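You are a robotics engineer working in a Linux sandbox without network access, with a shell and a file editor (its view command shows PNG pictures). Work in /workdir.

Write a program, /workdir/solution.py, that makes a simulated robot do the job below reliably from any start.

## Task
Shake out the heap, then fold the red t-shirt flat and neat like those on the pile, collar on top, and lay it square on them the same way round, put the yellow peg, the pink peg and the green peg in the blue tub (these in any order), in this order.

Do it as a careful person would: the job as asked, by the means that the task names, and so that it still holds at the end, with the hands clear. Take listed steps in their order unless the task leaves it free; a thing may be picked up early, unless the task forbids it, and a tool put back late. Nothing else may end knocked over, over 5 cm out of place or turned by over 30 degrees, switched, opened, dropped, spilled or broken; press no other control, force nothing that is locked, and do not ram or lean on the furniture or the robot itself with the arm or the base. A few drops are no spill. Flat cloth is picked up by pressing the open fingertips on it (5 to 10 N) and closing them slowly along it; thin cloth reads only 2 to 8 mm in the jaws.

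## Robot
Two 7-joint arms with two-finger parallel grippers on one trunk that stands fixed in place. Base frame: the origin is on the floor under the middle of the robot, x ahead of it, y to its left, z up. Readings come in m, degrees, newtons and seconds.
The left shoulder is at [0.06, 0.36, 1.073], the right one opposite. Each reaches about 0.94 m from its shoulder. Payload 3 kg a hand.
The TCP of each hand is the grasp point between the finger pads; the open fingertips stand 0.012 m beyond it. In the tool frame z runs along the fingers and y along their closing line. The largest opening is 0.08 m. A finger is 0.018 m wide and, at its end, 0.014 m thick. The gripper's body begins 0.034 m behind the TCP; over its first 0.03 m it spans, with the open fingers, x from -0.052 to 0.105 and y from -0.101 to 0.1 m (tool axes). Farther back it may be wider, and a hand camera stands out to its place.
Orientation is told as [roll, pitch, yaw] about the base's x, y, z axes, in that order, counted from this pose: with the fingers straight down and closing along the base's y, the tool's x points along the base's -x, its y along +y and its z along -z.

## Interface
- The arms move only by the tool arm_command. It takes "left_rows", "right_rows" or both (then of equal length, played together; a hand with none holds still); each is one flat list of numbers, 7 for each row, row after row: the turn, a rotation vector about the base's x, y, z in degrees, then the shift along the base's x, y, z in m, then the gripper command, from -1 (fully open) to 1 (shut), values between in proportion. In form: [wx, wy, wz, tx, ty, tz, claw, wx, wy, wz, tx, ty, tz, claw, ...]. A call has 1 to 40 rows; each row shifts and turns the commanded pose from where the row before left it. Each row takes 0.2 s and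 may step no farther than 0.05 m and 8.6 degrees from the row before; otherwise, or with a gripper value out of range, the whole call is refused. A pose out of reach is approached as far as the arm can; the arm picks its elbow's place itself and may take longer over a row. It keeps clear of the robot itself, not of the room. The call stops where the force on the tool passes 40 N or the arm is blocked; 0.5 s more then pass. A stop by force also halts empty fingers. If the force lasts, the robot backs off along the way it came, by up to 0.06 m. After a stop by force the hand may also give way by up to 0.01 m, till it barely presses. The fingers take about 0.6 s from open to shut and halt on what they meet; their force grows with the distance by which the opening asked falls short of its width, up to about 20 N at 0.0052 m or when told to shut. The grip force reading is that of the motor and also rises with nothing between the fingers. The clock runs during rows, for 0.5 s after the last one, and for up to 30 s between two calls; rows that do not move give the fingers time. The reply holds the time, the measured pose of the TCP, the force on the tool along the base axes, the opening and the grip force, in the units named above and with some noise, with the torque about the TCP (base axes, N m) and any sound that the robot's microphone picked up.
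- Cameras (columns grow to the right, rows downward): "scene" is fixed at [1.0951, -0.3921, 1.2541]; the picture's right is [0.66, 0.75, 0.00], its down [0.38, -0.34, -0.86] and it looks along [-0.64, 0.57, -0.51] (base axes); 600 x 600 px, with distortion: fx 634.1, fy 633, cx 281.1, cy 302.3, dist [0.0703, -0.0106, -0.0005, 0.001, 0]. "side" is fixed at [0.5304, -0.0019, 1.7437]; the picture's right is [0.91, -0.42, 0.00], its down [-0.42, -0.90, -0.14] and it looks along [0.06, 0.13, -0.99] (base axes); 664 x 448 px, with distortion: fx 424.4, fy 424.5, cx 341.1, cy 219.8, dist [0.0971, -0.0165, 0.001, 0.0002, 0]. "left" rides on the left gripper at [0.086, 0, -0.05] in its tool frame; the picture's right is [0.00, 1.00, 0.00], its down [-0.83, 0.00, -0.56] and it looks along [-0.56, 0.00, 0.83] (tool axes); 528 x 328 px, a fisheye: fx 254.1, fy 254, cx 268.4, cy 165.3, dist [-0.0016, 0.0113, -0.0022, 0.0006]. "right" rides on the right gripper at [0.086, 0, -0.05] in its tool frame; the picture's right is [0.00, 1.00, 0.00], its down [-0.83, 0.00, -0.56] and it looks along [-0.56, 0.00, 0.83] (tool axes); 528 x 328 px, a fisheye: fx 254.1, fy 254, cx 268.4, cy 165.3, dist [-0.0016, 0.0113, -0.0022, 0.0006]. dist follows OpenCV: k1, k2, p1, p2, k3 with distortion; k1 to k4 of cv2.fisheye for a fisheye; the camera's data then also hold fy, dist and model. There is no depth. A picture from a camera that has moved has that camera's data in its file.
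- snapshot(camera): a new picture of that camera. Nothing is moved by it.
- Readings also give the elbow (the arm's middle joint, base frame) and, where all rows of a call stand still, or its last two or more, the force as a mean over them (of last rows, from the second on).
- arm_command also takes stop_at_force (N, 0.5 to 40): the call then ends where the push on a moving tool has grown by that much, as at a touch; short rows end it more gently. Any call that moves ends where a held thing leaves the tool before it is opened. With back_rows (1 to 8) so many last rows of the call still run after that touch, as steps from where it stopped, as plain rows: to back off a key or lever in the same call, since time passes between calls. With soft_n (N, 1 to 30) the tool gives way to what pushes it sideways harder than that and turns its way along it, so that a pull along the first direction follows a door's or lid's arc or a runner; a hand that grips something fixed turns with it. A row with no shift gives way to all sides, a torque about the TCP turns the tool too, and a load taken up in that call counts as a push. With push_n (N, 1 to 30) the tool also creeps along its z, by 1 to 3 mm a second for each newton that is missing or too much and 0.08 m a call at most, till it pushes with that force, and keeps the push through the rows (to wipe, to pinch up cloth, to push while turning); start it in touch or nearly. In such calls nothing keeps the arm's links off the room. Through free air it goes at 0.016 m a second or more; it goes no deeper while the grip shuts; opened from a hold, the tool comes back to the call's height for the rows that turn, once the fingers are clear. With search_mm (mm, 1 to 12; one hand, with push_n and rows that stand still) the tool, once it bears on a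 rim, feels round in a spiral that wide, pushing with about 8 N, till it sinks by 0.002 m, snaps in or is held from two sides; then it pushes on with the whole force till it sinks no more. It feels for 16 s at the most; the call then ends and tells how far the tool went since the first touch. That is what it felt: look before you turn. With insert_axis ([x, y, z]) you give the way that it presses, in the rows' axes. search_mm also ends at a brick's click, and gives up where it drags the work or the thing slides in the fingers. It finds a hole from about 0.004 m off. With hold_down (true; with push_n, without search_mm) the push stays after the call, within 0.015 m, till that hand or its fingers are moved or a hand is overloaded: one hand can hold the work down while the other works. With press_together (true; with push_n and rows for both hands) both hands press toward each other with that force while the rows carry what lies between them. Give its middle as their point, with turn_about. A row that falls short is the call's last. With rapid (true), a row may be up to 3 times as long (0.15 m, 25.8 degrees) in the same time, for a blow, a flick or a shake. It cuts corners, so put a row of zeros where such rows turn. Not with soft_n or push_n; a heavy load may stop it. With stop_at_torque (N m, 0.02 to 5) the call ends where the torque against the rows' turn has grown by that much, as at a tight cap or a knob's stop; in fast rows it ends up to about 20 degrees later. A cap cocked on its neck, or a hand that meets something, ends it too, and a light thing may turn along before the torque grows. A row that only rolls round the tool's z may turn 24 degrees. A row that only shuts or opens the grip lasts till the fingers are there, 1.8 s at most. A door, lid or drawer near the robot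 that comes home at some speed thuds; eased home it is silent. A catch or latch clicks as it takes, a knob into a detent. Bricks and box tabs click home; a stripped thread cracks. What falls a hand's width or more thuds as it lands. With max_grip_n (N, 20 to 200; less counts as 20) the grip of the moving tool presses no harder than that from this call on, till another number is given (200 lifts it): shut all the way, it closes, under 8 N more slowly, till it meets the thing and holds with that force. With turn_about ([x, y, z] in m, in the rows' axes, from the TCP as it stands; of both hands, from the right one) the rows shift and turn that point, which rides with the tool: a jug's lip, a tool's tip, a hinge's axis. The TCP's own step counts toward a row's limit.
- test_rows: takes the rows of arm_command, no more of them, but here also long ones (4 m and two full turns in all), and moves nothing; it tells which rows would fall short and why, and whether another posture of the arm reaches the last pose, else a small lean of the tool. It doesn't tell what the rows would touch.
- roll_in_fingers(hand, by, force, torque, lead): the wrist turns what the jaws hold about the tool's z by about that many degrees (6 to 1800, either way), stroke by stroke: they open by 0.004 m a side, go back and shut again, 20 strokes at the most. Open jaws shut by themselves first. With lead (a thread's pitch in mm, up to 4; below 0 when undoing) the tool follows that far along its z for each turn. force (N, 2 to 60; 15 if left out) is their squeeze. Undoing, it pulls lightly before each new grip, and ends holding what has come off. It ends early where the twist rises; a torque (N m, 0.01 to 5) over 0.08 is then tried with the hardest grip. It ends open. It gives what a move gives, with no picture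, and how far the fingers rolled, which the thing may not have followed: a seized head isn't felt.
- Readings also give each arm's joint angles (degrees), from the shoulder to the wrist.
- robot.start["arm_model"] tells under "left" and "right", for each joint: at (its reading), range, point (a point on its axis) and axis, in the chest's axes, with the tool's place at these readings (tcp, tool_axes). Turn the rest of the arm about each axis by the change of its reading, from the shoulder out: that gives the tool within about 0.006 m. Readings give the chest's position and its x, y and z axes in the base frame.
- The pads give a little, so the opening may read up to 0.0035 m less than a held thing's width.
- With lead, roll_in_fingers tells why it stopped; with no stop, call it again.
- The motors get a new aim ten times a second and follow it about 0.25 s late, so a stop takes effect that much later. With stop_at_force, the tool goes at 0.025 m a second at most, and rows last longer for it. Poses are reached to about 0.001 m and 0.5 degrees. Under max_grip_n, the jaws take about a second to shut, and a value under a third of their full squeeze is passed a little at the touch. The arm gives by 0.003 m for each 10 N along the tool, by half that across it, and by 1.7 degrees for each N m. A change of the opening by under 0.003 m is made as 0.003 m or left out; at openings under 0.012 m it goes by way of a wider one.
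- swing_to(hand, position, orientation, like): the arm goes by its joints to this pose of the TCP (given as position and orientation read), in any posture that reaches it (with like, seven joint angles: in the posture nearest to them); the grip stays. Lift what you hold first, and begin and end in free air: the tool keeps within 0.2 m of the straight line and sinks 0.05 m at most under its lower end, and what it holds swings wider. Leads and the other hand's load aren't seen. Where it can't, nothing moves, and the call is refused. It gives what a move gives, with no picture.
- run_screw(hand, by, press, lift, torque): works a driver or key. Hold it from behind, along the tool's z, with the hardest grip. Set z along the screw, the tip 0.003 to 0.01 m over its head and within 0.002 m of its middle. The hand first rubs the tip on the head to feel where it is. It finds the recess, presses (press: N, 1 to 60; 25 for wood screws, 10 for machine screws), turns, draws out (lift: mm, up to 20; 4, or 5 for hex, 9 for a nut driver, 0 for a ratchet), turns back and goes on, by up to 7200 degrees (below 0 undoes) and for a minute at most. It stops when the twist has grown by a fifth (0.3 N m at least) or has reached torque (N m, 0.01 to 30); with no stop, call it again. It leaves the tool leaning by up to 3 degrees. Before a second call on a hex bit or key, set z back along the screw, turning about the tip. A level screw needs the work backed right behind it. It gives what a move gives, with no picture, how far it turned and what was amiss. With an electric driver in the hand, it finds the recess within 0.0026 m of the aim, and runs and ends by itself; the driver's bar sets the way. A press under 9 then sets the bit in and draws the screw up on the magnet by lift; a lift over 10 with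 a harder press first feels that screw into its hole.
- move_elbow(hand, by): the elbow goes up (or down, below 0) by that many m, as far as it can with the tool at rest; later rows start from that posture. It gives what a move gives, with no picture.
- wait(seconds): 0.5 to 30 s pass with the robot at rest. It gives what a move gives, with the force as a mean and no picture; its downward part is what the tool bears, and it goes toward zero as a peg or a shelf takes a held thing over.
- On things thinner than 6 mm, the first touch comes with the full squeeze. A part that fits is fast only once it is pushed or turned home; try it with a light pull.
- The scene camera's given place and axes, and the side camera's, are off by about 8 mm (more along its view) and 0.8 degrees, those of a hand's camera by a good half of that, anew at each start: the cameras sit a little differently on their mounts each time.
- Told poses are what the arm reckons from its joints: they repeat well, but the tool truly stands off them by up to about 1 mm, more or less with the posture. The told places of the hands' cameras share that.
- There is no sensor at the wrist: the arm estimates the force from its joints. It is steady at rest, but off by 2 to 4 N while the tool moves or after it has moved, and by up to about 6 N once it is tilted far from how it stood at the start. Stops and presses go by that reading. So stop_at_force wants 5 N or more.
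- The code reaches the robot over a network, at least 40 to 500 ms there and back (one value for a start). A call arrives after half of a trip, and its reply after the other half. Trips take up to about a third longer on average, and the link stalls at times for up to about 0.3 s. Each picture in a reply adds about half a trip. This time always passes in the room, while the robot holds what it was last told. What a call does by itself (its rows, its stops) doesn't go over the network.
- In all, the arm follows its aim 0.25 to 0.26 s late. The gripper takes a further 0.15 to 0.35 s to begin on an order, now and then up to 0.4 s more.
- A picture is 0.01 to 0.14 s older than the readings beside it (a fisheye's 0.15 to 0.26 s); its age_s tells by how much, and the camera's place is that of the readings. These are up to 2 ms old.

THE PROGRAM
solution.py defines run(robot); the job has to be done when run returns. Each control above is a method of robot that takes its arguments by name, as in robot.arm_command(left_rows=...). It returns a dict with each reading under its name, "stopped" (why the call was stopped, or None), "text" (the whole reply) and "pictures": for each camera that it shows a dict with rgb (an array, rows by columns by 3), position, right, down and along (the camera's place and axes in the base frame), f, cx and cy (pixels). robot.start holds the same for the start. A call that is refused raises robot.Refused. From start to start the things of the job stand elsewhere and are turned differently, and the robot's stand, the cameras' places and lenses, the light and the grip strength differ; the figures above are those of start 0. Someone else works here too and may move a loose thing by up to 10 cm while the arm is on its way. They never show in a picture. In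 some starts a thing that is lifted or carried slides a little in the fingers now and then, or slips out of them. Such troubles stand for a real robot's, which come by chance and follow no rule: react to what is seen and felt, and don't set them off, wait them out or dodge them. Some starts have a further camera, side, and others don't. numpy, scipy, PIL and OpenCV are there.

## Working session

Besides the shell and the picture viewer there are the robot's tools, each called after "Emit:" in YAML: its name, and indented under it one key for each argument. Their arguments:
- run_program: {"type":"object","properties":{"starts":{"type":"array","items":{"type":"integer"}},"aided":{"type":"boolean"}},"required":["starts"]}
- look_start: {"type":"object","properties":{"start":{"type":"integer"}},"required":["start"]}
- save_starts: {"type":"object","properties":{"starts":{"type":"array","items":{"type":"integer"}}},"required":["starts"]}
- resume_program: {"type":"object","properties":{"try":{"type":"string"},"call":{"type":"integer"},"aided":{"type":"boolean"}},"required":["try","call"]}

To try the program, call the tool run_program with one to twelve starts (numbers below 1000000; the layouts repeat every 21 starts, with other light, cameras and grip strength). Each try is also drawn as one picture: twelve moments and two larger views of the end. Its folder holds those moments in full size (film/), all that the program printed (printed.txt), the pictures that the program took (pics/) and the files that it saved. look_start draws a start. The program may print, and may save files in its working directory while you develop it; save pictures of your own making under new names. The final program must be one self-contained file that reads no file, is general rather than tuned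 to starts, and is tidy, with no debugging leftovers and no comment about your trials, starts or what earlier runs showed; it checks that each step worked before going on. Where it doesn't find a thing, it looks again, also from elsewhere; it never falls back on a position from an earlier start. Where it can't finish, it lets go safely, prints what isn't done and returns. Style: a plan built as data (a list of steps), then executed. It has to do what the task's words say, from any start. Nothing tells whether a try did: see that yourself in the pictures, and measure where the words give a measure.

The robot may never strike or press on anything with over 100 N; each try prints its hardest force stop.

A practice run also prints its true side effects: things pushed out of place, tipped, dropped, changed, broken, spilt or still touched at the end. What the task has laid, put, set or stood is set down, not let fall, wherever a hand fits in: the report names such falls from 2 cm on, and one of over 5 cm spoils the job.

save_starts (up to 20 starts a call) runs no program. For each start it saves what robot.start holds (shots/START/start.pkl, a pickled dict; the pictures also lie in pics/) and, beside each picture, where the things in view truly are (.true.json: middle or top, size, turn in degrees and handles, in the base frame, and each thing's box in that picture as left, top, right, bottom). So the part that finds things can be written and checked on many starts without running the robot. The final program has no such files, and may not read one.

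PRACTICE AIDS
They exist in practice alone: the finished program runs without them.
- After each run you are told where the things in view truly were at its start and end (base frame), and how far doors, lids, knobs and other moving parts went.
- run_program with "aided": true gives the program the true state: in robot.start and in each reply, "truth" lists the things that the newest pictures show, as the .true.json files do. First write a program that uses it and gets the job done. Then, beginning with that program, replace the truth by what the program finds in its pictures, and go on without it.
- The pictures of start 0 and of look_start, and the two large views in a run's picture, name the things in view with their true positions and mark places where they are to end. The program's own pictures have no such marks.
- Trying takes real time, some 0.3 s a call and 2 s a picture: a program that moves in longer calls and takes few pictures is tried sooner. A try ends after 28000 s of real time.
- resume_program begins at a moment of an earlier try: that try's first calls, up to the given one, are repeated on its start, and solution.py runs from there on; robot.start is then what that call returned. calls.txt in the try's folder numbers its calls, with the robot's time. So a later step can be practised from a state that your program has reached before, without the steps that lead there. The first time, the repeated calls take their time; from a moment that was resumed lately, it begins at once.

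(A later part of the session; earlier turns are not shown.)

```bash
cd /workdir && wc -l src/*.py && ls dev && cat mk.sh && cat src/z_plan.py
```

```text
   79 src/a_head.py
  157 src/b_arms.py
  211 src/c_view.py
   96 src/d_pattern.py
  157 src/e_station.py
  396 src/f_cloth.py
  259 src/g_pile.py
  138 src/h_pegs.py
   60 src/z_plan.py
 1553 total
after.py
devlog.py
dry.py
dryp.py
e1.py
e10.py
e11.py
e12.py
e13.py
e14.py
e15.py
e16.py
e17.py
e18.py
e19.py
e2.py
e20.py
e21.py
e22.py
e3.py
e4.py
e5.py
e6.py
e7.py
e8.py
e9.py
f1.py
fake.py
fake2.py
few.py
fold.py
job6.py
kin.py
lib.py
lib0.py
m.jpg
m1.jpg
m_scene_a.jpg
m_scene_b.jpg
m_side_a.jpg
m_side_b.jpg
mont.py
pile.py
pile2.py
pp.py
show.sh
strip.py
sub.py
sv.py
t_bask.py
t_chart.py
t_chart2.py
t_edge.py
t_fit.py
t_gap.py
t_lay.py
t_lie.py
t_p0.py
t_parts.py
t_peg.py
t_pile.py
t_plan.py
t_pv.py
t_spine.py
three.py
tp.sh
truth.pkl
two.py
#!/bin/bash
# mk.sh [extra dev files]  -> dev build;  mk.sh final -> tidy build
cd /workdir
if [ "$1" = final ]; then cat src/*.py | grep -v '#dev$' > solution.py; else cat src/*.py dev/devlog.py "$@" > solution.py; fi
python3 -m py_compile solution.py


# ---------------------------------------------------------------------- plan

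# needs tells from the last look whether the shirt is as the step wants it; that checks the step before.
Step = collections.namedtuple("Step", "name act needs", defaults=[None])

PLAN = [
    Step("find the table and the heap", survey),
    Step("shake out the heap", shake_out),
    Step("spread the shirt out", spread, needs=open_hem),
    Step("smooth it with its chest up", face_up, needs=smooth_sides),
    Step("fold its sides under", fold_sides, needs=fold_line),
    Step("fold it in half", fold_in_half, needs=strip_shape),
    Step("bring the pile within reach", fetch_pile, needs=is_packet),
    Step("lay the shirt on the pile", stack, needs=is_packet),
    Step("slide the pile back to its place", return_pile),
    *(Step(f"put the {colour} peg in the tub", functools.partial(put_peg, colour=colour)) for colour in PEGS),
]
MOST_SETBACKS = 8
MOST_GOES = 2                    # at a step that needs something, before the shirt is shaken out anew


def step_to_resume(station, index, goes):
    """After a setback: let go, look, and find the latest step up to this one that can be begun."""
    if station.lane is not None:
        let_go(station)
    if PLAN[index].needs:
        station.look()
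    while PLAN[index].needs and (goes[index] >= MOST_GOES or not PLAN[index].needs(station)):
        index -= 1
    return index


def run(robot):
    robot = Spy(robot)  #dev
    station, goes = Station(robot), collections.Counter()
    index, setbacks, troubled = 0, 0, False
    while index < len(PLAN) and setbacks <= MOST_SETBACKS:
        try:
            if troubled:
                index, troubled = step_to_resume(station, index, goes), False
            step = PLAN[index]
            note('STEP', step.name, robot.t)  #dev
            if step.needs is None:
                goes.clear()
            elif not step.needs(station):
                raise Trouble("the shirt does not lie as this step needs")
            goes[index] += 1
            step.act(station)
            index += 1
        except (Trouble, robot.Refused) as trouble:
            print(f"Setback at '{PLAN[index].name}': {trouble}")
            note('SETBACK', PLAN[index].name, trouble)  #dev
            setbacks, troubled = setbacks + 1, True
    with contextlib.suppress(Trouble, robot.Refused):
        if station.lane is not None:
            let_go(station)
    print("Not done: " + "; ".join(step.name for step in PLAN[index:]) if index < len(PLAN) else "Done.")
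    shot(station, 'end')  #dev
```

```bash
cd /workdir && cat src/a_head.py src/b_arms.py
```

```text
"""Shake out a t-shirt, fold it, lay it on the pile, and put three pegs in a tub.

All places are in the table's frame: the base frame turned about z, so that x
runs from the near edge into the table and y along that edge to the left.
A pose is [x, y, z, yaw, lean_x, lean_y] in m and degrees: yaw is the heading in
which the hand's camera faces, and the fingers lean from straight down towards
(lean_x, lean_y).
"""
import collections
import contextlib
import functools
import itertools

import cv2
import numpy as np
from scipy import ndimage, optimize
from scipy.spatial.transform import Rotation

HANDS = ("left", "right")
OTHER = {"left": "right", "right": "left"}
SIDE = {"left": 1, "right": -1}
UP = np.array([0.0, 0.0, 1.0])
FINGERS_DOWN = np.diag([-1.0, 1.0, -1.0])
FULL_GAP = 0.08
TIP = 0.012                      # the fingertips stand this far beyond the TCP


class Trouble(Exception):
    """A step did not work out."""


# ------------------------------------------------------------------ geometry

def heading(v):
    v = np.asarray(v)
    return np.degrees(np.arctan2(v[..., 1], v[..., 0]))


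def towards(angle):
    return np.stack([np.cos(np.radians(angle)), np.sin(np.radians(angle))], axis=-1)


def dot(a, b):
    return (a * b).sum(axis=-1, keepdims=True)


def unit(v):
    v = np.asarray(v, float)
    return v / np.sqrt(np.maximum(dot(v, v), 1e-18))


def wrap(angle, about=0.0, period=360.0):
    return (angle - about + period / 2) % period - period / 2 + about


def turn(angle):
    c, s = towards(angle)
    return np.array([[c, -s, 0.0], [s, c, 0.0], [0.0, 0.0, 1.0]])


def pose(xy, z, yaw, lean=(0.0, 0.0)):
    p = np.empty(np.shape(xy)[:-1] + (6,))
    p[..., :2], p[..., 2], p[..., 3], p[..., 4:] = xy, z, yaw, lean
    return p


def shifted(p, dx=0.0, dy=0.0, dz=0.0):
    return p + np.array([dx, dy, dz, 0.0, 0.0, 0.0])


def at_height(p, z):
    return shifted(p, dz=z - p[2])


def tool_axes(p):
    poses = np.reshape(p, (-1, 6))
    lean = Rotation.from_rotvec(poses[:, [5, 4, 3]] * (1, -1, 0), degrees=True)
    yaw = Rotation.from_rotvec(poses[:, [5, 4, 3]] * (0, 0, 1), degrees=True)
    return ((lean * yaw).as_matrix() @ FINGERS_DOWN).reshape(np.shape(p)[:-1] + (3, 3))

# ---------------------------------------------------------------------- arms

UPPER_ARM, FOREARM, WRIST_TO_TCP, WRIST_OFFSET = 0.3266, 0.3928, 0.207, 0.088
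FOREARM_KINK = np.radians(12.1)
ARM_RADIUS, ARM_MARGIN = 0.065, 0.035
STRETCH = 0.708                  # shoulder to wrist, a little short of straight
YAW_RANGE = (-95.0, 185.0)       # of the right hand against its arm; the left is mirrored
# Balls (x, y, z, radius in tool axes) that cover the hand, and the corners of its underside.
HAND_BALLS = np.array([[0, y, -0.07, 0.04] for y in (-0.07, 0, 0.07)]
                      + [[0.086, 0, -0.06, 0.03], [-0.035, 0, -0.06, 0.025], [0, 0, -0.01, 0.025]]
                      + [[0, 0, z, 0.06] for z in (-0.14, -0.2, -0.25)])
UNDERSIDE = np.array([[x, y, -0.034] for x in (-0.03, 0.03) for y in (-0.1, -0.05, 0.05, 0.1)]
                     + [[x, y, -0.034] for x in (-0.052, 0.068, 0.105) for y in (-0.025, 0.025)])


class Arms:
    """Both arms: what they can reach, and moves along lists of poses."""

    def __init__(self, robot):
        self.robot = robot
        self.last = robot.start
        self.frame = 0.0
        self.gap = {h: FULL_GAP if self.last[h + "_finger_gap"] > 0.02 else 0.0 for h in HANDS}

    # -- model

    def shoulder(self, hand):
        return turn(-self.frame) @ np.array([0.06, 0.36 * SIDE[hand], 1.073])

    def bearing(self, hand, xy):
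        return heading(np.asarray(xy)[..., :2] - self.shoulder(hand)[:2])

    def limb(self, hand, p):
        """Elbow and wrist at these poses, with the elbow up, and the reach to spare."""
        shoulder, z = self.shoulder(hand), tool_axes(p)[..., 2]
        flange = p[..., :3] - WRIST_TO_TCP * z
        forearm = flange - shoulder
        for _ in range(3):
            wrist = flange - WRIST_OFFSET * unit(forearm - z * dot(forearm, z))
            span = wrist - shoulder
            out, needed = unit(span * (1 - UP)), np.sqrt(dot(span, span))
            length = np.minimum(needed, UPPER_ARM + FOREARM - 1e-3)
            rise = np.arctan2(span[..., 2:], dot(span, out)) + np.arccos(np.clip(
                (UPPER_ARM ** 2 + length ** 2 - FOREARM ** 2) / (2 * UPPER_ARM * length), -1, 1))
            elbow = shoulder + UPPER_ARM * (out * np.cos(rise) + UP * np.sin(rise))
            slope = np.arctan2((wrist - elbow)[..., 2:], dot(wrist - elbow, out)) - FOREARM_KINK
            bent = out * np.cos(slope) + UP * np.sin(slope)
            forearm = np.where(dot(bent, z) > 0.95, forearm, bent)
        return elbow, wrist, STRETCH - needed[..., 0]

    def reaches(self, hand, p, spare=0.0):
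        twist = -SIDE[hand] * (p[..., 3] - self.bearing(hand, p))
        return (twist > YAW_RANGE[0] - 0.1) & (twist < YAW_RANGE[1] + 0.1) & (self.limb(hand, p)[2] >= spare)

    def balls(self, hand, p):
        """Balls that cover the hand and, in the last six, the forearm."""
        elbow, wrist, _ = self.limb(hand, p)
        arm = [[*(wrist + (elbow - wrist) * t), ARM_RADIUS] for t in np.linspace(0, 1, 6)]
        centres = p[:3] + HAND_BALLS[:, :3] @ tool_axes(p).T
        return np.vstack([np.column_stack([centres, HAND_BALLS[:, 3]]), arm])

    def room_between(self, poses):
        """How much nearer the arms could come before the robot holds them apart."""
        a, b = (self.balls(h, poses[h]) for h in HANDS)
        a[-6:, 3] += ARM_MARGIN
        b[-6:, 3] += ARM_MARGIN
        return (np.linalg.norm(a[:, None, :3] - b[:, :3], axis=2) - a[:, None, 3] - b[:, 3]).min()

    def leaning(self, hand, xy, z, yaw, least=0.0, besides=(0.0, 0.0), out=None):
        """The pose that reaches this place with the least lean outward (or to the heading out)."""
        leans = np.arange(least, 71.0, 2.5)[:, None] * towards(self.bearing(hand, xy) if out is None else out)
        poses = pose(np.broadcast_to(xy, leans.shape), z, yaw, leans + besides)
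        spare = self.limb(hand, poses)[2]
        return poses[np.minimum(spare, 0.0).argmax()]

    def unwound(self, hand, xy, yaw):
        """The same heading, counted from the middle of the wrist's range."""
        return wrap(yaw, self.bearing(hand, xy) - SIDE[hand] * np.mean(YAW_RANGE))

    def yaw_within_range(self, hand, xy, yaw):
        bearing = self.bearing(hand, xy)
        return bearing - SIDE[hand] * np.clip(-SIDE[hand] * (yaw - bearing), *YAW_RANGE)

    # -- readings

    def pose(self, hand):
        back = turn(-self.frame)
        xyz = back @ self.last[hand + "_position"]
        tilt = back @ Rotation.from_euler("xyz", self.last[hand + "_orientation"], degrees=True).as_matrix()
        z = -tilt[:, 2]
        lean = unit(z[:2]) * np.degrees(np.arccos(np.clip(-z[2], -1, 1)))
        upright = Rotation.from_rotvec([-lean[1], lean[0], 0.0], degrees=True).as_matrix() @ tilt
        return pose(xyz[:2], xyz[2], self.unwound(hand, xyz, heading(upright[:, 0])), lean)

    def opening(self, hand):
        return self.last[hand + "_finger_gap"]

    # -- moves

    def _send(self, rows, **options):
        self.last = self.robot.arm_command(
            **{h + "_rows": [float(x) for x in np.ravel(r)] for h, r in rows.items()}, **options)
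        return self.last["stopped"]

    def move(self, ways, speed=0.22, gaps=None, rest=0, **options):
        """Move the hands together through their lists of poses (speed in m/s).

        gaps gives the openings to take on the way. Returns whether a touch that was
        asked for ended the move; any other stop, or falling short, is a Trouble.
        """
        ways = {h: [self.pose(h), *np.atleast_2d(w)] for h, w in ways.items()}
        legs = len(next(iter(ways.values()))) - 1
        speeds = np.broadcast_to(speed, legs)
        most_turn = 24.0 if options.get("rapid") else 8.0
        paths = {h: [w[0]] for h, w in ways.items()}
        for i in range(legs):
            steps = [w[i + 1] - w[i] for w in ways.values()]
            count = max(1, *(int(np.ceil(max(np.linalg.norm(s[:3]) / (speeds[i] * 0.2),
                                             (abs(s[3]) + np.hypot(s[4], s[5])) / most_turn) - 1e-6))
                             for s in steps))
            for h, w in ways.items():
                paths[h] += [w[i] + (w[i + 1] - w[i]) * (k + 1) / count for k in range(count)]
        self.gap.update(gaps or {})
        rows, forth = {}, turn(self.frame)
        for h, path in paths.items():
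            path += [path[-1]] * rest
            rows[h] = [[*forth @ Rotation.from_matrix(tool_axes(b) @ tool_axes(a).T).as_rotvec(degrees=True),
                        *forth @ (b[:3] - a[:3]), 1 - 2 * self.gap[h] / FULL_GAP]
                       for a, b in zip(path, path[1:])]
        for first in range(0, len(next(iter(rows.values()))), 40):
            stopped = self._send({h: r[first:first + 40] for h, r in rows.items()}, **options)
            if stopped and "as much as was asked" in stopped:
                return True
            if stopped:
                raise Trouble(stopped)
        for h, w in ways.items():
            if "push_n" not in options and np.linalg.norm(self.pose(h)[:3] - w[-1][:3]) > 0.02:
                raise Trouble(f"the {h} hand fell short of {w[-1].round(3)} at {self.pose(h).round(3)}")
        return False

    def feel(self, hand, p, speed=0.012):
        """Go gently towards a pose till something is touched; returns how much of the way is left."""
        self.move({hand: p}, speed=speed, stop_at_force=6)
        return np.linalg.norm(self.pose(hand)[:3] - p[:3])

    def jaws(self, gaps, wait_rows=0, **options):
        """Set the openings with the hands at rest, after wait_rows rows as they are."""
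        rows = {h: [[0] * 6 + [1 - 2 * g / FULL_GAP] for g in [self.gap[h]] * wait_rows + [gap]]
                for h, gap in gaps.items()}
        self.gap.update(gaps)
        return self._send(rows, **options)

    def shake(self, hands, strokes=3, depth=0.11):
        self.move({h: [shifted(self.pose(h), dz=dz) for dz in (-depth, 0.0) * strokes] for h in hands},
                  speed=0.7, rest=2, rapid=True)
```

```bash
cd /workdir && cat src/g_pile.py
```

```text
# ---------------------------------------------------------------------- pile
# The pile stands beyond the right hand's reach, and a folded shirt keeps its shape only in two
# hands. So the pile is drawn nearer to take the shirt, and then pushed back to its place.
# A place of the pile is [x, y, heading of its collars].

PUSH_LEAN = 22                   # keeps the hand off the shirt, and the fingertips low on the bottom one
# By the direction of a push, counted from that heading: how far to the left of its middle the hand may be.
PUSH_OFFSETS = {0: (0.0, -0.02), 90: (0.0, 0.014, 0.027, 0.038)}
LEAST_PUSH = 0.012
MOST_BEND = 150.0                # degrees per metre of a push
GYRATION = (PILE_SIZE ** 2).sum() / 12
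PUSH_BOUNDS = [(0.0, 0.12), (0.0, 0.42), (-MOST_BEND, MOST_BEND), (-MOST_BEND, MOST_BEND)]
FARTHEST = 0.9                   # from its shoulder, a hand still lays a packet down


def pile_map(at):
    return polygon(rim_points(at, PILE_SIZE))


def bare_pile_in(station, views):
    """The place of the pile with nothing on it, or None."""
    mask = largest(opened(footprint(views, station.top + 0.028, station.top + 0.04, lambda view: view.colour("green")), 0.02))
    if not 0.7 < area(mask) / PILE_SIZE.prod() < 1.2:
        return None
    centre, angle, _ = rectangle(mask, 0.0 if station.pile is None else station.pile[2])
    return np.append(centre + 0.005 * towards(angle), angle)


def top_shirt_in(station, views):
    """The place of the red shirt on the pile, or None."""
    mask = shirt_map(views, station.top + PILE_HEIGHT + 0.018)
    if not 0.7 < area(mask) / PILE_SIZE.prod() < 1.4:
        return None
    centre, angle, _ = rectangle(mask, station.pile[2])
    return np.append(centre, angle)


def find_pile(station, near):
    """Look for the tub with the pegs beside it, and for the pile; chart them."""
    stacked = station.under_shirt is not None
    station.arms.move({"right": station.aside("right")}, gaps={"right": FULL_GAP})
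    look_for(station, "left", lambda views: tub_in(station, views), "tub",
             (station.edge + 0.16, station.lane[1] + 0.07), yaw=0.0, height=0.42)
    station.unchart("low things")
    station.chart("pegs", pegs_in(station, station.views, PEGS), PEG_HEIGHT)
    finder = top_shirt_in if stacked else bare_pile_in
    station.pile = look_for(station, "left", lambda views: finder(station, views), "pile", near, yaw=0.0, height=0.38)
    if stacked:
        station.pile += station.under_shirt
    note('PILE', station.pile, truth('folded green t-shirt', station), truth('folded blue t-shirt', station))  #dev
    station.chart("pile", pile_map(station.pile), STACK_HEIGHT if stacked else PILE_HEIGHT)


def least_costly(cost, bounds):
    """The values within these bounds that cost least; cost takes an array of trials for each value."""
    return optimize.differential_evolution(lambda trials: cost(*trials), bounds, maxiter=10 * len(bounds), popsize=14, seed=0,
                                           polish=False, vectorized=True, updating="deferred").x


def room_for_pile(station, *left_out):
    """A map of the distance from all else on the table."""
    return signed_distance(np.any([mask for name, (mask, _) in station.things.items() if name not in ("pile", *left_out)], axis=0))


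def crowding(room, ways):
    """A cost for the pile's coming too near other things on these ways."""
    near = np.maximum(0.014 - sample(room, rim_points(ways, PILE_SIZE)).min(axis=-1), 0.0)
    return (near + 100 * near ** 2).max(axis=-1) + 2 * near.mean(axis=-1)


def from_home(station, at):
    """A cost for the pile's being left at these places."""
    away, turned = np.linalg.norm(at[..., :2] - station.home[:2], axis=-1), np.abs(at[..., 2] - station.home[2])
    return away + 3 * np.maximum(away - 0.025, 0) + 0.0005 * turned + 0.004 * np.maximum(turned - 16, 0)


def push_legs(start, outward, length, first_bend, last_bend, steps=12):
    """By the direction of the push, the places that the pile passes as it goes outward and then on a curve to the left."""
    onward = np.insert(towards(start[..., 2]), 2, 0.0, axis=-1)
    out = np.linspace(start, start + np.expand_dims(outward, -1) * onward, 3, axis=-2)
    step, bends = np.expand_dims(length / steps, -1), np.linspace(first_bend, last_bend, steps, axis=-1)
    onward = towards(start[..., 2:] + step * (bends.cumsum(axis=-1) - bends / 2) + 90)
    moves = step[..., None] * np.concatenate([onward, bends[..., None]], axis=-1)
    return {0: out, 90: out[..., -1:, :] + np.insert(moves, 0, 0.0, axis=-2).cumsum(axis=-2)}


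def push_options(station, side, ways, spare, heights):
    """Yields a hand, its poses with both fingertips against the pile, and which steps of the ways they can push."""
    onward, across = towards(ways[..., 2] + side), towards(ways[..., 2] + side + 90)
    cos, sin = towards(PUSH_LEAN)
    steps = np.diff(ways, axis=-2)
    centre_of_push = -GYRATION * np.radians(steps[..., 2]) / (np.linalg.norm(steps[..., :2], axis=-1) + 1e-9)
    for offset, hand in itertools.product(PUSH_OFFSETS[side], HANDS):
        xy = ways[..., :2] + across * offset - onward * (PILE_SIZE[side // 90] / 2 + 0.006 + TIP * sin)
        poses = pose(xy, station.top + 0.003 + TIP * cos + 0.009 * sin, ways[..., 2] + side - 180 * (hand == "left"), onward * PUSH_LEAN)
        good = station.arms.reaches(hand, poses, spare) & station.clears(poses, heights)
        yield hand, poses, good[..., 1:] & good[..., :-1] & (np.abs(offset - centre_of_push) < 0.03)


def leg_length(ways):
    return np.linalg.norm(ways[..., -1, :2] - ways[..., 0, :2], axis=-1)


def push_costs(station, spare):
    """A function that gives the cost of pushing the pile along legs and leaving it at their end."""
    room, heights = room_for_pile(station, "packet"), station.heights_without("pile", "packet")

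    def costs(legs):
        total = from_home(station, legs[90][..., -1, :]) + crowding(room, legs[90]) + 0.0003 * np.abs(np.diff(legs[90][..., 2])).sum(axis=-1)
        for side, ways in legs.items():
            pushable = np.any([good for _, _, good in push_options(station, side, ways, spare, heights)], axis=0)
            total += np.minimum(leg_length(ways) / LEAST_PUSH, 1) * (0.012 + 0.1 * (~pushable).sum(axis=-1))
        return total

    return costs


def stacking_place(station):
    """A place of the pile that both hands reach, and from which it can be pushed home."""
    costs, room = push_costs(station, 0.008), room_for_pile(station)

    def legs_home(x, y, angle, *push):
        legs = push_legs(np.stack([x, y, angle], axis=-1), *push)
        shift = (legs[0][..., :1, :] - legs[90][..., -1:, :] + station.home) * (1, 1, 0)
        return {side: ways + shift for side, ways in legs.items()}

    def cost(*values):
        legs = legs_home(*values)
        at = legs[0][:, 0]
        far = at[:, :2] + PACKET_WAY[0][0] * towards(at[:, 2])
        farthest = np.max([np.linalg.norm(far + CLAMP_SPAN / 2 * towards(at[:, 2] + 90 * SIDE[h]) - station.arms.shoulder(h)[:2], axis=1)
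                           for h in HANDS], axis=0)
        return costs(legs) + crowding(room, at[:, None]) + 10 * np.maximum(farthest - FARTHEST, 0)

    best = least_costly(cost, [(-0.04, 0.04), (-0.04, 0.04), (-24, 15), *PUSH_BOUNDS])
    note('SERIES', best, cost(*best[:, None]), legs_home(*best)[0][0], legs_home(*best)[90][[0, -1]])  #dev
    return legs_home(*best)[0][0]


def drag_pile(station, goal):
    """Press both fingertips on the bare pile, and draw it round what is in the way."""
    arms, room, start = station.arms, room_for_pile(station), station.pile
    share = np.linspace(0, 1, 13)[:, None]

    def way_with(*bulge):
        return start + (goal - start) * share + 4 * share * (1 - share) * np.stack(bulge, axis=-1)[..., None, :]

    way = way_with(*least_costly(lambda x, y, turned: crowding(room, way_with(x, y, turned)) + 0.05 * np.hypot(x, y) + 0.0002 * abs(turned),
                                 [(-0.08, 0.08), (-0.08, 0.08), (-12, 12)]))
    note('DRAG', way[[0, 6, -1]], crowding(room, way))  #dev
    for lean in range(0, 25, 4):
        poses = pose(way[:, :2] - 0.045 * towards(way[:, 2]), station.top + PILE_HEIGHT + TIP, way[:, 2], lean * towards(way[:, 2]))
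        if arms.reaches("left", poses, 0.005).all():
            break
    arms.move({"left": [shifted(poses[0], dz=0.08), shifted(poses[0], dz=0.012)]}, speed=(0.2, 0.08), gaps={"left": FULL_GAP})
    for push, rows in ((6, 10), (16, 4)):
        arms.jaws({"left": FULL_GAP}, wait_rows=rows, push_n=push)
    arms.move({"left": shifted(poses[1:], dz=arms.pose("left")[2] - poses[0, 2])}, speed=0.04, rest=1, push_n=16)
    arms.move({"left": shifted(arms.pose("left"), dz=0.08)})


def fetch_pile(station):
    """Draw the pile past the tub, till both hands can lay the packet on it."""
    station.chart("packet", opened(station.shirt, 0.01), 0.035)
    find_pile(station, (station.edge + 0.35, station.lane[1] + 0.12) if station.pile is None else station.pile[:2])
    if station.home is None:
        station.home = station.pile
    goal = stacking_place(station)
    for _ in range(4):
        off = station.pile - goal
        if np.hypot(*off[:2]) < 0.02 and abs(off[2]) < 5 and None not in packet_way(station, station.pile[:2], station.pile[2], PILE_HEIGHT):
            station.unchart("packet")
            return station.look()
        drag_pile(station, goal + np.append(-0.008 * unit(off[:2]), 0.0))
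        station.pile = goal
        find_pile(station, goal[:2])
    raise Trouble("the pile can't be brought within reach")


def is_packet(station):
    """The packet's middle, heading and the level that it lies on, if it is whole; or None."""
    on_pile = station.pile is not None and station.shirt.any() and np.linalg.norm(middle(station.shirt) - station.pile[:2]) < 0.07
    shape = packet_shape(station, PILE_HEIGHT * on_pile)
    return (*shape, PILE_HEIGHT * on_pile) if shape and abs(wrap(shape[1])) < 35 else None


def stack(station):
    """Lift the packet by its fold and lay it on the pile."""
    centre, collar, size, level = is_packet(station)
    at = station.pile
    way = packet_way(station, at[:2], at[2], PILE_HEIGHT)
    lift_packet(station, centre - towards(collar) * (size[0] / 2 - 0.018), collar, level, 0.05, 4.0,
                (at[:2] + 0.06 * towards(at[2]), at[2], PILE_HEIGHT + 0.27))
    lay_packet(station, way)
    station.arms.move({"right": station.aside("right")}, gaps={"right": FULL_GAP})
    station.shirt = shirt_map(station.look_over("left", at[:2], 0.0, 0.4), station.top + PILE_HEIGHT + 0.018)
    shot(station, 'stacked')  #dev
    note('STACKED', at, _spy[0].truth.get('small red t-shirt'), truth('folded green t-shirt', station))  #dev
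    shape = packet_shape(station, PILE_HEIGHT)
    if shape is None:
        raise Trouble("the shirt has lost its shape")
    own = (outline(opened(station.shirt, 0.01)) - at[:2]) @ turn(at[2])[:2, :2]
    edges = np.array([own.max(axis=0), -own.min(axis=0)]) - PILE_SIZE / 2
    note('EDGES', edges.ravel())  #dev
    if np.abs(edges).max() > 0.023 or abs(wrap(shape[1] - at[2])) > 12:
        raise Trouble("the shirt does not lie square on the pile")
    station.under_shirt = at - top_shirt_in(station, station.views)
    station.chart("pile", pile_map(at), STACK_HEIGHT)


def push_pile(station, side, way):
    """Push the pile along as much of this way as one hand can."""
    arms = station.arms
    options = [(hand, poses, good.cumprod().sum()) for hand, poses, good in
               push_options(station, side, way, -0.003, station.heights_without("pile", "packet"))]
    hand, poses, count = max(options, key=lambda option: option[2])
    if count == 0:
        raise Trouble("no hand can push the pile on")
    note('SLIDE', hand, side, poses[0], poses[count], 'goal', way[count])  #dev
    before, after = (shifted(poses[k], *(-0.02 * towards(way[k, 2] + side))) for k in (0, count))
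    if not all(station.leaves_room(hand, shifted(p, dz=dz), 0.03) for p in (before, after) for dz in (0.0, 0.15)):
        arms.move({OTHER[hand]: station.aside(OTHER[hand])})
    arms.move({hand: [shifted(before, dx=-0.03, dz=0.16), shifted(before, dz=0.08), shifted(before, dz=0.012), before]},
              speed=(0.22, 0.2, 0.1, 0.03), gaps={hand: FULL_GAP})
    arms.move({hand: [*poses[:count + 1], after, shifted(after, dx=-0.02, dz=0.14)]}, speed=[0.05] * (count + 2) + [0.15])
    station.pile = way[count]


def return_pile(station):
    """Push the pile round the tub to where it stood."""
    for _ in range(6):
        find_pile(station, station.pile[:2])
        costs = push_costs(station, -0.003)
        legs = push_legs(station.pile, *least_costly(lambda *push: costs(push_legs(station.pile + 0 * push[0][:, None], *push)), PUSH_BOUNDS))
        if from_home(station, legs[90][-1]) > from_home(station, station.pile) - LEAST_PUSH:
            break
        side = 0 if leg_length(legs[0]) > LEAST_PUSH else 90
        push_pile(station, side, legs[side])
    if np.linalg.norm(station.pile[:2] - station.home[:2]) > 0.046 or abs(station.pile[2] - station.home[2]) > 27:
        raise Trouble("the pile is not back in its place")


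def clear_lane(station):
    """Get the shirt off the pile and the pile home, if it has been fetched, and chart the lane."""
    arms = station.arms
    if station.pile is not None and np.linalg.norm(station.pile[:2] - station.home[:2]) > 0.04:
        near_pile = station.shirt & grown(pile_map(station.pile), 0.02)
        if area(near_pile) > 0.0005:
            places = MAP_XY[opened(station.shirt, 0.015)]
            xy = places[np.linalg.norm(places - middle(station.shirt) + (0.03, 0.02), axis=1).argmin()]
            arms.move({"left": station.aside("left")})
            pinch_ends(station, {"right": (arms.leaning("right", xy, station.top + sample(station.heights, [xy])[0] + 0.025, 90.0), 90.0)}, 0.07)
            place = np.array([station.edge + 0.12, station.lane[0] + 0.13])
            arms.move({"right": [holding(station, "right", *way) for way in ((xy, 0.45), (place, 0.45), (place, 0.06))]}, speed=0.15)
            release(station, ["right"])
        return_pile(station)
    station.find_lane()
```

```bash
cd /workdir && cat src/c_view.py src/d_pattern.py
```

```text
# -------------------------------------------------------------------- vision

CELL = 0.002
MAP_X = np.arange(0.30, 1.20, CELL)
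MAP_Y = np.arange(-0.80, 0.80, CELL)
MAP_XY = np.stack(np.meshgrid(MAP_X, MAP_Y, indexing="ij"), axis=-1)
# Colours as (hue from, hue to, least strength) in the plane of log(R/G), log(B/G),
# counted from the table's own colour.
COLOURS = {"red": (-23, 11, 0.30), "pink": (12, 55, 0.35), "yellow": (-100, -58, 0.45),
           "green": (-165, -112, 0.18), "blue": (100, 160, 0.35)}


def cell_of(xy):
    """Column and row of a place in a map."""
    return ((np.asarray(xy)[..., :2] - (MAP_X[0], MAP_Y[0])) / CELL)[..., ::-1]


def place_of(cell):
    return np.asarray(cell)[..., ::-1] * CELL + (MAP_X[0], MAP_Y[0])


def sample(grid, xy):
    cell = cell_of(xy)
    return ndimage.map_coordinates(grid.astype(np.float32, copy=False), [cell[..., 1], cell[..., 0]],
                                   order=1, mode="nearest")


def disc(radius):
    size = 2 * int(round(radius / CELL)) + 1
    return cv2.getStructuringElement(cv2.MORPH_ELLIPSE, (size, size))


def opened(mask, radius):
    return cv2.morphologyEx(mask.astype(np.uint8), cv2.MORPH_OPEN, disc(radius)) > 0


def closed(mask, radius):
    return cv2.morphologyEx(mask.astype(np.uint8), cv2.MORPH_CLOSE, disc(radius)) > 0


def grown(mask, radius):
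    return cv2.dilate(mask.astype(np.uint8), disc(radius)) > 0


def largest(mask):
    labels, count = ndimage.label(mask)
    return labels == np.bincount(labels[mask]).argmax() if count else mask


def area(mask):
    return mask.sum() * CELL ** 2


def pieces(mask):
    labels, count = ndimage.label(mask)
    return [labels == k + 1 for k in range(count)]


def middle(mask):
    return MAP_XY[mask].mean(axis=0)


def outline(mask):
    contours, _ = cv2.findContours(mask.astype(np.uint8), cv2.RETR_EXTERNAL, cv2.CHAIN_APPROX_NONE)
    return place_of(max(contours, key=len)[:, 0])


def rectangle(mask, near):
    """Middle, heading (within 45 degrees of near) and size of the least rectangle round a mask."""
    centre, size, angle = cv2.minAreaRect(outline(mask).astype(np.float32) * 1000)
    if abs(wrap(angle - near, period=180)) > 45:
        size, angle = size[::-1], angle + 90
    return np.array(centre) / 1000, wrap(angle, near, 180), np.array(size) / 1000


def long_axis(mask):
    return heading(np.linalg.eigh(np.cov(MAP_XY[mask].T))[1][:, 1])


def rim_points(at, size):
    """Points all round the rectangles of this size at these places (x, y, heading)."""
    own = np.array([p for k in np.linspace(-0.5, 0.5, 13) for p in ((k, -0.5), (k, 0.5), (-0.5, k), (0.5, k))]) * size
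    at = np.asarray(at)[..., None, :]
    return at[..., :2] + own[:, :1] * towards(at[..., 2]) + own[:, 1:] * towards(at[..., 2] + 90)


def polygon(points):
    """The map of the least convex shape round these points."""
    mask = np.zeros(MAP_XY.shape[:2], np.uint8)
    return cv2.fillConvexPoly(mask, cv2.convexHull(np.round(cell_of(points)).astype(np.int32)), 1) > 0


class View:
    """One picture, with its camera in the table's frame and its pixels sorted by colour."""

    def __init__(self, picture, frame, hidden_by=()):
        back = turn(-frame)
        self.picture = picture
        self.position = back @ picture["position"]
        self.axes = back @ np.column_stack([picture[k] for k in ("right", "down", "along")])
        self.fisheye = picture.get("model") == "fisheye"
        self.rgb = cv2.GaussianBlur(picture["rgb"].astype(np.float32), (0, 0), 0.7)
        log = np.log(self.rgb + 8)
        chroma = log[..., [0, 2]] - log[..., [1]]
        self.clear = self._clear_pixels(hidden_by)
        greyish = self.clear & (np.abs(chroma - (-0.05, -0.04)).max(axis=2) < 0.1) & (self.rgb[..., 1] > 60)
        greenest = greyish & (chroma[..., 0] <= np.percentile(chroma[greyish, 0], 50)) if greyish.any() else greyish
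        self.chroma = chroma - (np.median(chroma[greenest], axis=0) if greenest.any() else 0.0)
        self.brightness = self.rgb[..., 0] / min(np.percentile(self.rgb[greenest, 0], 90) if greenest.any() else 255, 225)
        self.hue = np.degrees(np.arctan2(self.chroma[..., 1], self.chroma[..., 0]))
        self.strength = np.linalg.norm(self.chroma, axis=2)

    def _clear_pixels(self, balls):
        """The pixels that show neither a hand camera's own fingers nor the other arm."""
        rows, columns = self.rgb.shape[:2]
        clear = np.ones((rows, columns), np.uint8)
        if self.fisheye:
            v, u = np.mgrid[:rows, :columns]
            across = (u - self.picture["cx"]) / self.picture["f"]
            down = (v - self.picture["cy"]) / self.picture["f"]
            clear[(np.hypot(across, down) > 1.05) | (down > 0.52) | ((down > 0.21) & (np.abs(across) > 0.33))] = 0
        for *centre, radius in balls:
            ray = np.array(centre) - self.position
            if ray @ self.axes[:, 2] > 0.02 and np.linalg.norm(ray) > radius * 1.2:
                a = unit(np.cross(ray, (0.1, 0.2, 1.0)))
                b = unit(np.cross(ray, a))
                rim = [centre + 1.15 * radius * (a * np.cos(t) + b * np.sin(t)) for t in np.arange(0, 6.28, 0.4)]
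                cv2.fillConvexPoly(clear, np.clip(self.pixel(rim), -5000, 5000).astype(np.int32), 0)
        return clear > 0

    def pixel(self, points):
        x, y, z = np.moveaxis((np.asarray(points) - self.position) @ self.axes, -1, 0)
        k = self.picture.get("dist", np.zeros(5))
        if self.fisheye:
            r = np.hypot(x, y) + 1e-9
            t = np.arctan2(r, z)
            scale = t * np.polyval([k[3], k[2], k[1], k[0], 1.0], np.minimum(t, 1.5) ** 2) / r
        else:
            z = np.maximum(z, 1e-3)
            r2 = np.minimum((x * x + y * y) / (z * z), 2.0)
            scale = (1 + k[0] * r2 + k[1] * r2 * r2) / z
        return np.stack([self.picture["cx"] + self.picture["f"] * x * scale,
                         self.picture["cy"] + self.picture.get("fy", self.picture["f"]) * y * scale], axis=-1)

    def colour(self, name):
        low, high, least = COLOURS[name]
        return (self.hue > low) & (self.hue < high) & (self.strength > least) & self.clear

    def redness(self, low, high):
        """The pixels that are redder than the table by so much: pale things, too, stand out by this."""
        red = cv2.GaussianBlur(self.chroma[..., 0], (0, 0), 1.5)
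        return (red > low) & (red < high) & self.clear

    def from_above(self, z, *images):
        """The images as maps of the level z."""
        uv = self.pixel(np.dstack([MAP_XY, np.full(MAP_XY.shape[:2], z)])).astype(np.float32)
        maps = [cv2.remap(image.astype(np.float32), uv, None, cv2.INTER_LINEAR) for image in images]
        return [m > 0.5 if image.dtype == bool else m for m, image in zip(maps, images)]


def common_part(views, z, pixels):
    """The map of what some view shows as pixels(view) at the level z, and no view shows otherwise."""
    some, denied = np.zeros((2, *MAP_XY.shape[:2]), bool)
    for view in views:
        shown, clear = view.from_above(z, pixels(view), view.clear)
        some |= shown
        denied |= clear & ~shown
    return some & ~denied


def footprint(views, low, high, pixels):
    """The map of a thing with upright sides between two levels."""
    return common_part(views, low, pixels) & common_part(views, high, pixels)


def near_edge(views, z):
    """Heading and distance of the straight line that has the table beyond it and none before it."""
    off, on = (sum(view.from_above(z, view.redness(*limits))[0].astype(np.float32) for view in views)
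               for limits in ((0.05, 9.0), (-0.05, 0.05)))
    distances, along = np.arange(0.3, 0.8, CELL), np.arange(-0.6, 0.6, 0.01)

    def best(angle):
        xy = distances[:, None, None] * towards(angle) + along[:, None] * towards(angle + 90)
        before, beyond = (sample(np.pad(grid[1:-1, 1:-1], 1), xy) for grid in (off, on))
        score = sum((np.roll(before, k, axis=0) * np.roll(beyond, -k, axis=0)).sum(axis=1) for k in (1, 2, 3, 5))
        return score[5:-5].max(), angle, distances[5 + score[5:-5].argmax()]

    rough = max(best(angle) for angle in range(-60, 61, 2))[1]
    score, angle, distance = max(best(rough + more) for more in np.arange(-1.5, 1.6, 0.25))
    if score < 60:
        raise Trouble("the table's edge is not to be seen")
    return angle, distance


def pale_pixels(view):
    """What is white or beige, and so redder or much brighter than the table."""
    pale = view.redness(0.055, 0.25) | (view.brightness > 1.12) & view.clear
    return ndimage.binary_opening(pale & ~ndimage.binary_dilation(view.strength > 0.3, iterations=5))


def shirt_pixels(view):
    """The red cloth with its print."""
    red = ndimage.binary_opening(view.colour("red"))
    warm = (view.hue > -100) & (view.hue < 0) & (view.strength > 0.6) & view.clear
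    return ndimage.binary_fill_holes(ndimage.binary_propagation(red, mask=red | warm))


def shirt_map(views, z):
    return largest(opened(common_part(views, z, shirt_pixels), 0.004))


# ------------------------------------------------------------ shirt's pattern

LENGTH, HALF_WIDTH = 0.42, 0.156
# The corners of one half of the flat shirt: (down from the collar, out from the middle).
CUFF, HEM = (0.111, 0.251), (LENGTH, HALF_WIDTH)
CORNERS = ((0.016, 0.025), (0.0, 0.05), (0.043, 0.145), CUFF, (0.189, 0.203), (0.184, 0.163), HEM)
# Stretches of that outline: (down from, down to, out from, out to).
PARTS = {"shoulder": (0.0, 0.05, -0.07, 0.15), "sleeve": (0.0, 0.2, 0.04, 0.26), "hem": (0.31, LENGTH, 0.02, 0.17)}


def pattern_outline(step=0.012):
    """Points round the flat shirt, and the outward normal at each."""
    half = np.array(CORNERS)
    corners = np.vstack([half, half[::-1] * (1, -1)])
    points, normals = [], []
    for a, b in zip(corners, np.roll(corners, -1, axis=0)):
        count = max(2, int(round(np.linalg.norm(b - a) / step)))
        points += [a + (b - a) * (k + 0.5) / count for k in range(count)]
        normals += [unit((a[1] - b[1], b[0] - a[0]))] * count
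    return np.array(points), np.array(normals)


PATTERN, PATTERN_NORMALS = pattern_outline()


def signed_distance(mask):
    inside, outside = (cv2.distanceTransform(m.astype(np.uint8), cv2.DIST_L2, 5) for m in (mask, ~mask))
    return (outside - inside) * CELL


class Lie:
    """The pattern with its collar at origin and its hem to the heading down, laid over the cloth's outline."""

    def __init__(self, distance, origin, down):
        self.distance, self.origin, self.down = distance, np.asarray(origin), down

    @classmethod
    def of(cls, mask, about=0, within=180):
        """The lie, with down near a heading, in which most of the two outlines agree."""
        distance, whole = signed_distance(mask), np.ones(len(PATTERN), bool)
        lies = [cls(distance, *guess).fitted(whole) for guess in cls.guesses(mask, range(about - within, about + within, 4))]
        return max(lies, key=lambda lie: lie.agreement(whole))

    @staticmethod
    def guesses(mask, headings, count=6, bin_size=0.006):
        """The origins and headings for which most pairs of outline points vote."""
        edge = outline(mask)[::2]
        facing = heading(np.roll(edge, -2, axis=0) - np.roll(edge, 2, axis=0))
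        facing += 90 if sample(mask, edge + 0.005 * towards(facing + 90)).mean() < 0.5 else -90
        found = []
        for down in headings:
            i, k = np.nonzero(np.abs(wrap(facing[:, None] - heading(PATTERN_NORMALS) - down)) < 14)
            cells = np.round((edge[i] - PATTERN[k] @ turn(down)[:2, :2].T) / bin_size).astype(int)
            low = cells.min(axis=0)
            votes = np.zeros(np.ptp(cells, axis=0) + 1, np.float32)
            np.add.at(votes, tuple((cells - low).T), 1)
            votes = cv2.blur(votes, (3, 3))
            found.append((votes.max(), (np.unravel_index(votes.argmax(), votes.shape) + low) * bin_size, down))
        guesses = []
        for _, origin, down in sorted(found, key=lambda f: -f[0]):
            if all(abs(wrap(down - other)) > 10 for _, other in guesses):
                guesses.append((origin, down))
        return guesses[:count]

    def place(self, down, out):
        return self.origin + np.stack([down, out], axis=-1) @ turn(self.down)[:2, :2].T

    def agreement(self, chosen, tolerance=0.008):
        """The share of the chosen points of the pattern that lie on the cloth's outline."""
        inner, outer = (sample(self.distance, self.place(*(PATTERN[chosen] + step * PATTERN_NORMALS[chosen]).T))
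                        for step in (-0.005, 0.005))
        return np.mean(np.exp(-((inner + outer) / 2 / tolerance) ** 2) * np.clip((outer - inner) / 0.008, 0, 1))

    def fitted(self, chosen, shift=(0.0, 0.0)):
        """The lie near this one in which the chosen points agree best; the search begins so far off."""
        pivot = PATTERN[chosen].mean(axis=0)
        there = self.place(*pivot)

        def moved(by):
            return Lie(self.distance, there + by[:2] - turn(self.down + by[2])[:2, :2] @ pivot, self.down + by[2])

        simplex = np.append(shift, 0.0) + np.vstack([np.zeros(3), np.diag([0.01, 0.01, 4.0])])
        return moved(optimize.minimize(lambda by: 60 * by[:2] @ by[:2] - moved(by).agreement(chosen), simplex[0],
                                       method="Nelder-Mead", options={"initial_simplex": simplex, "maxfev": 100}).x)

    def part(self, name, side):
        """The lie of one part of the shirt on this side of its middle, or None if that part is not smooth."""
        top, bottom, inner, outer = PARTS[name]
        down, out = PATTERN[:, 0], PATTERN[:, 1] * side
        chosen = (down > top - 1e-6) & (down < bottom + 1e-6) & (out > inner) & (out < outer)
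        lie = max((self.fitted(chosen, shift) for shift in ((0, 0), (0.025, 0), (-0.025, 0), (0, 0.025), (0, -0.025))),
                  key=lambda lie: lie.agreement(chosen))
        note('  PART', name, side, round(lie.agreement(chosen), 2), lie.origin, round(lie.down), 'of', self.origin, round(self.down))  #dev
        return lie if lie.agreement(chosen) > 0.68 and abs(lie.down - self.down) < 20 else None
```

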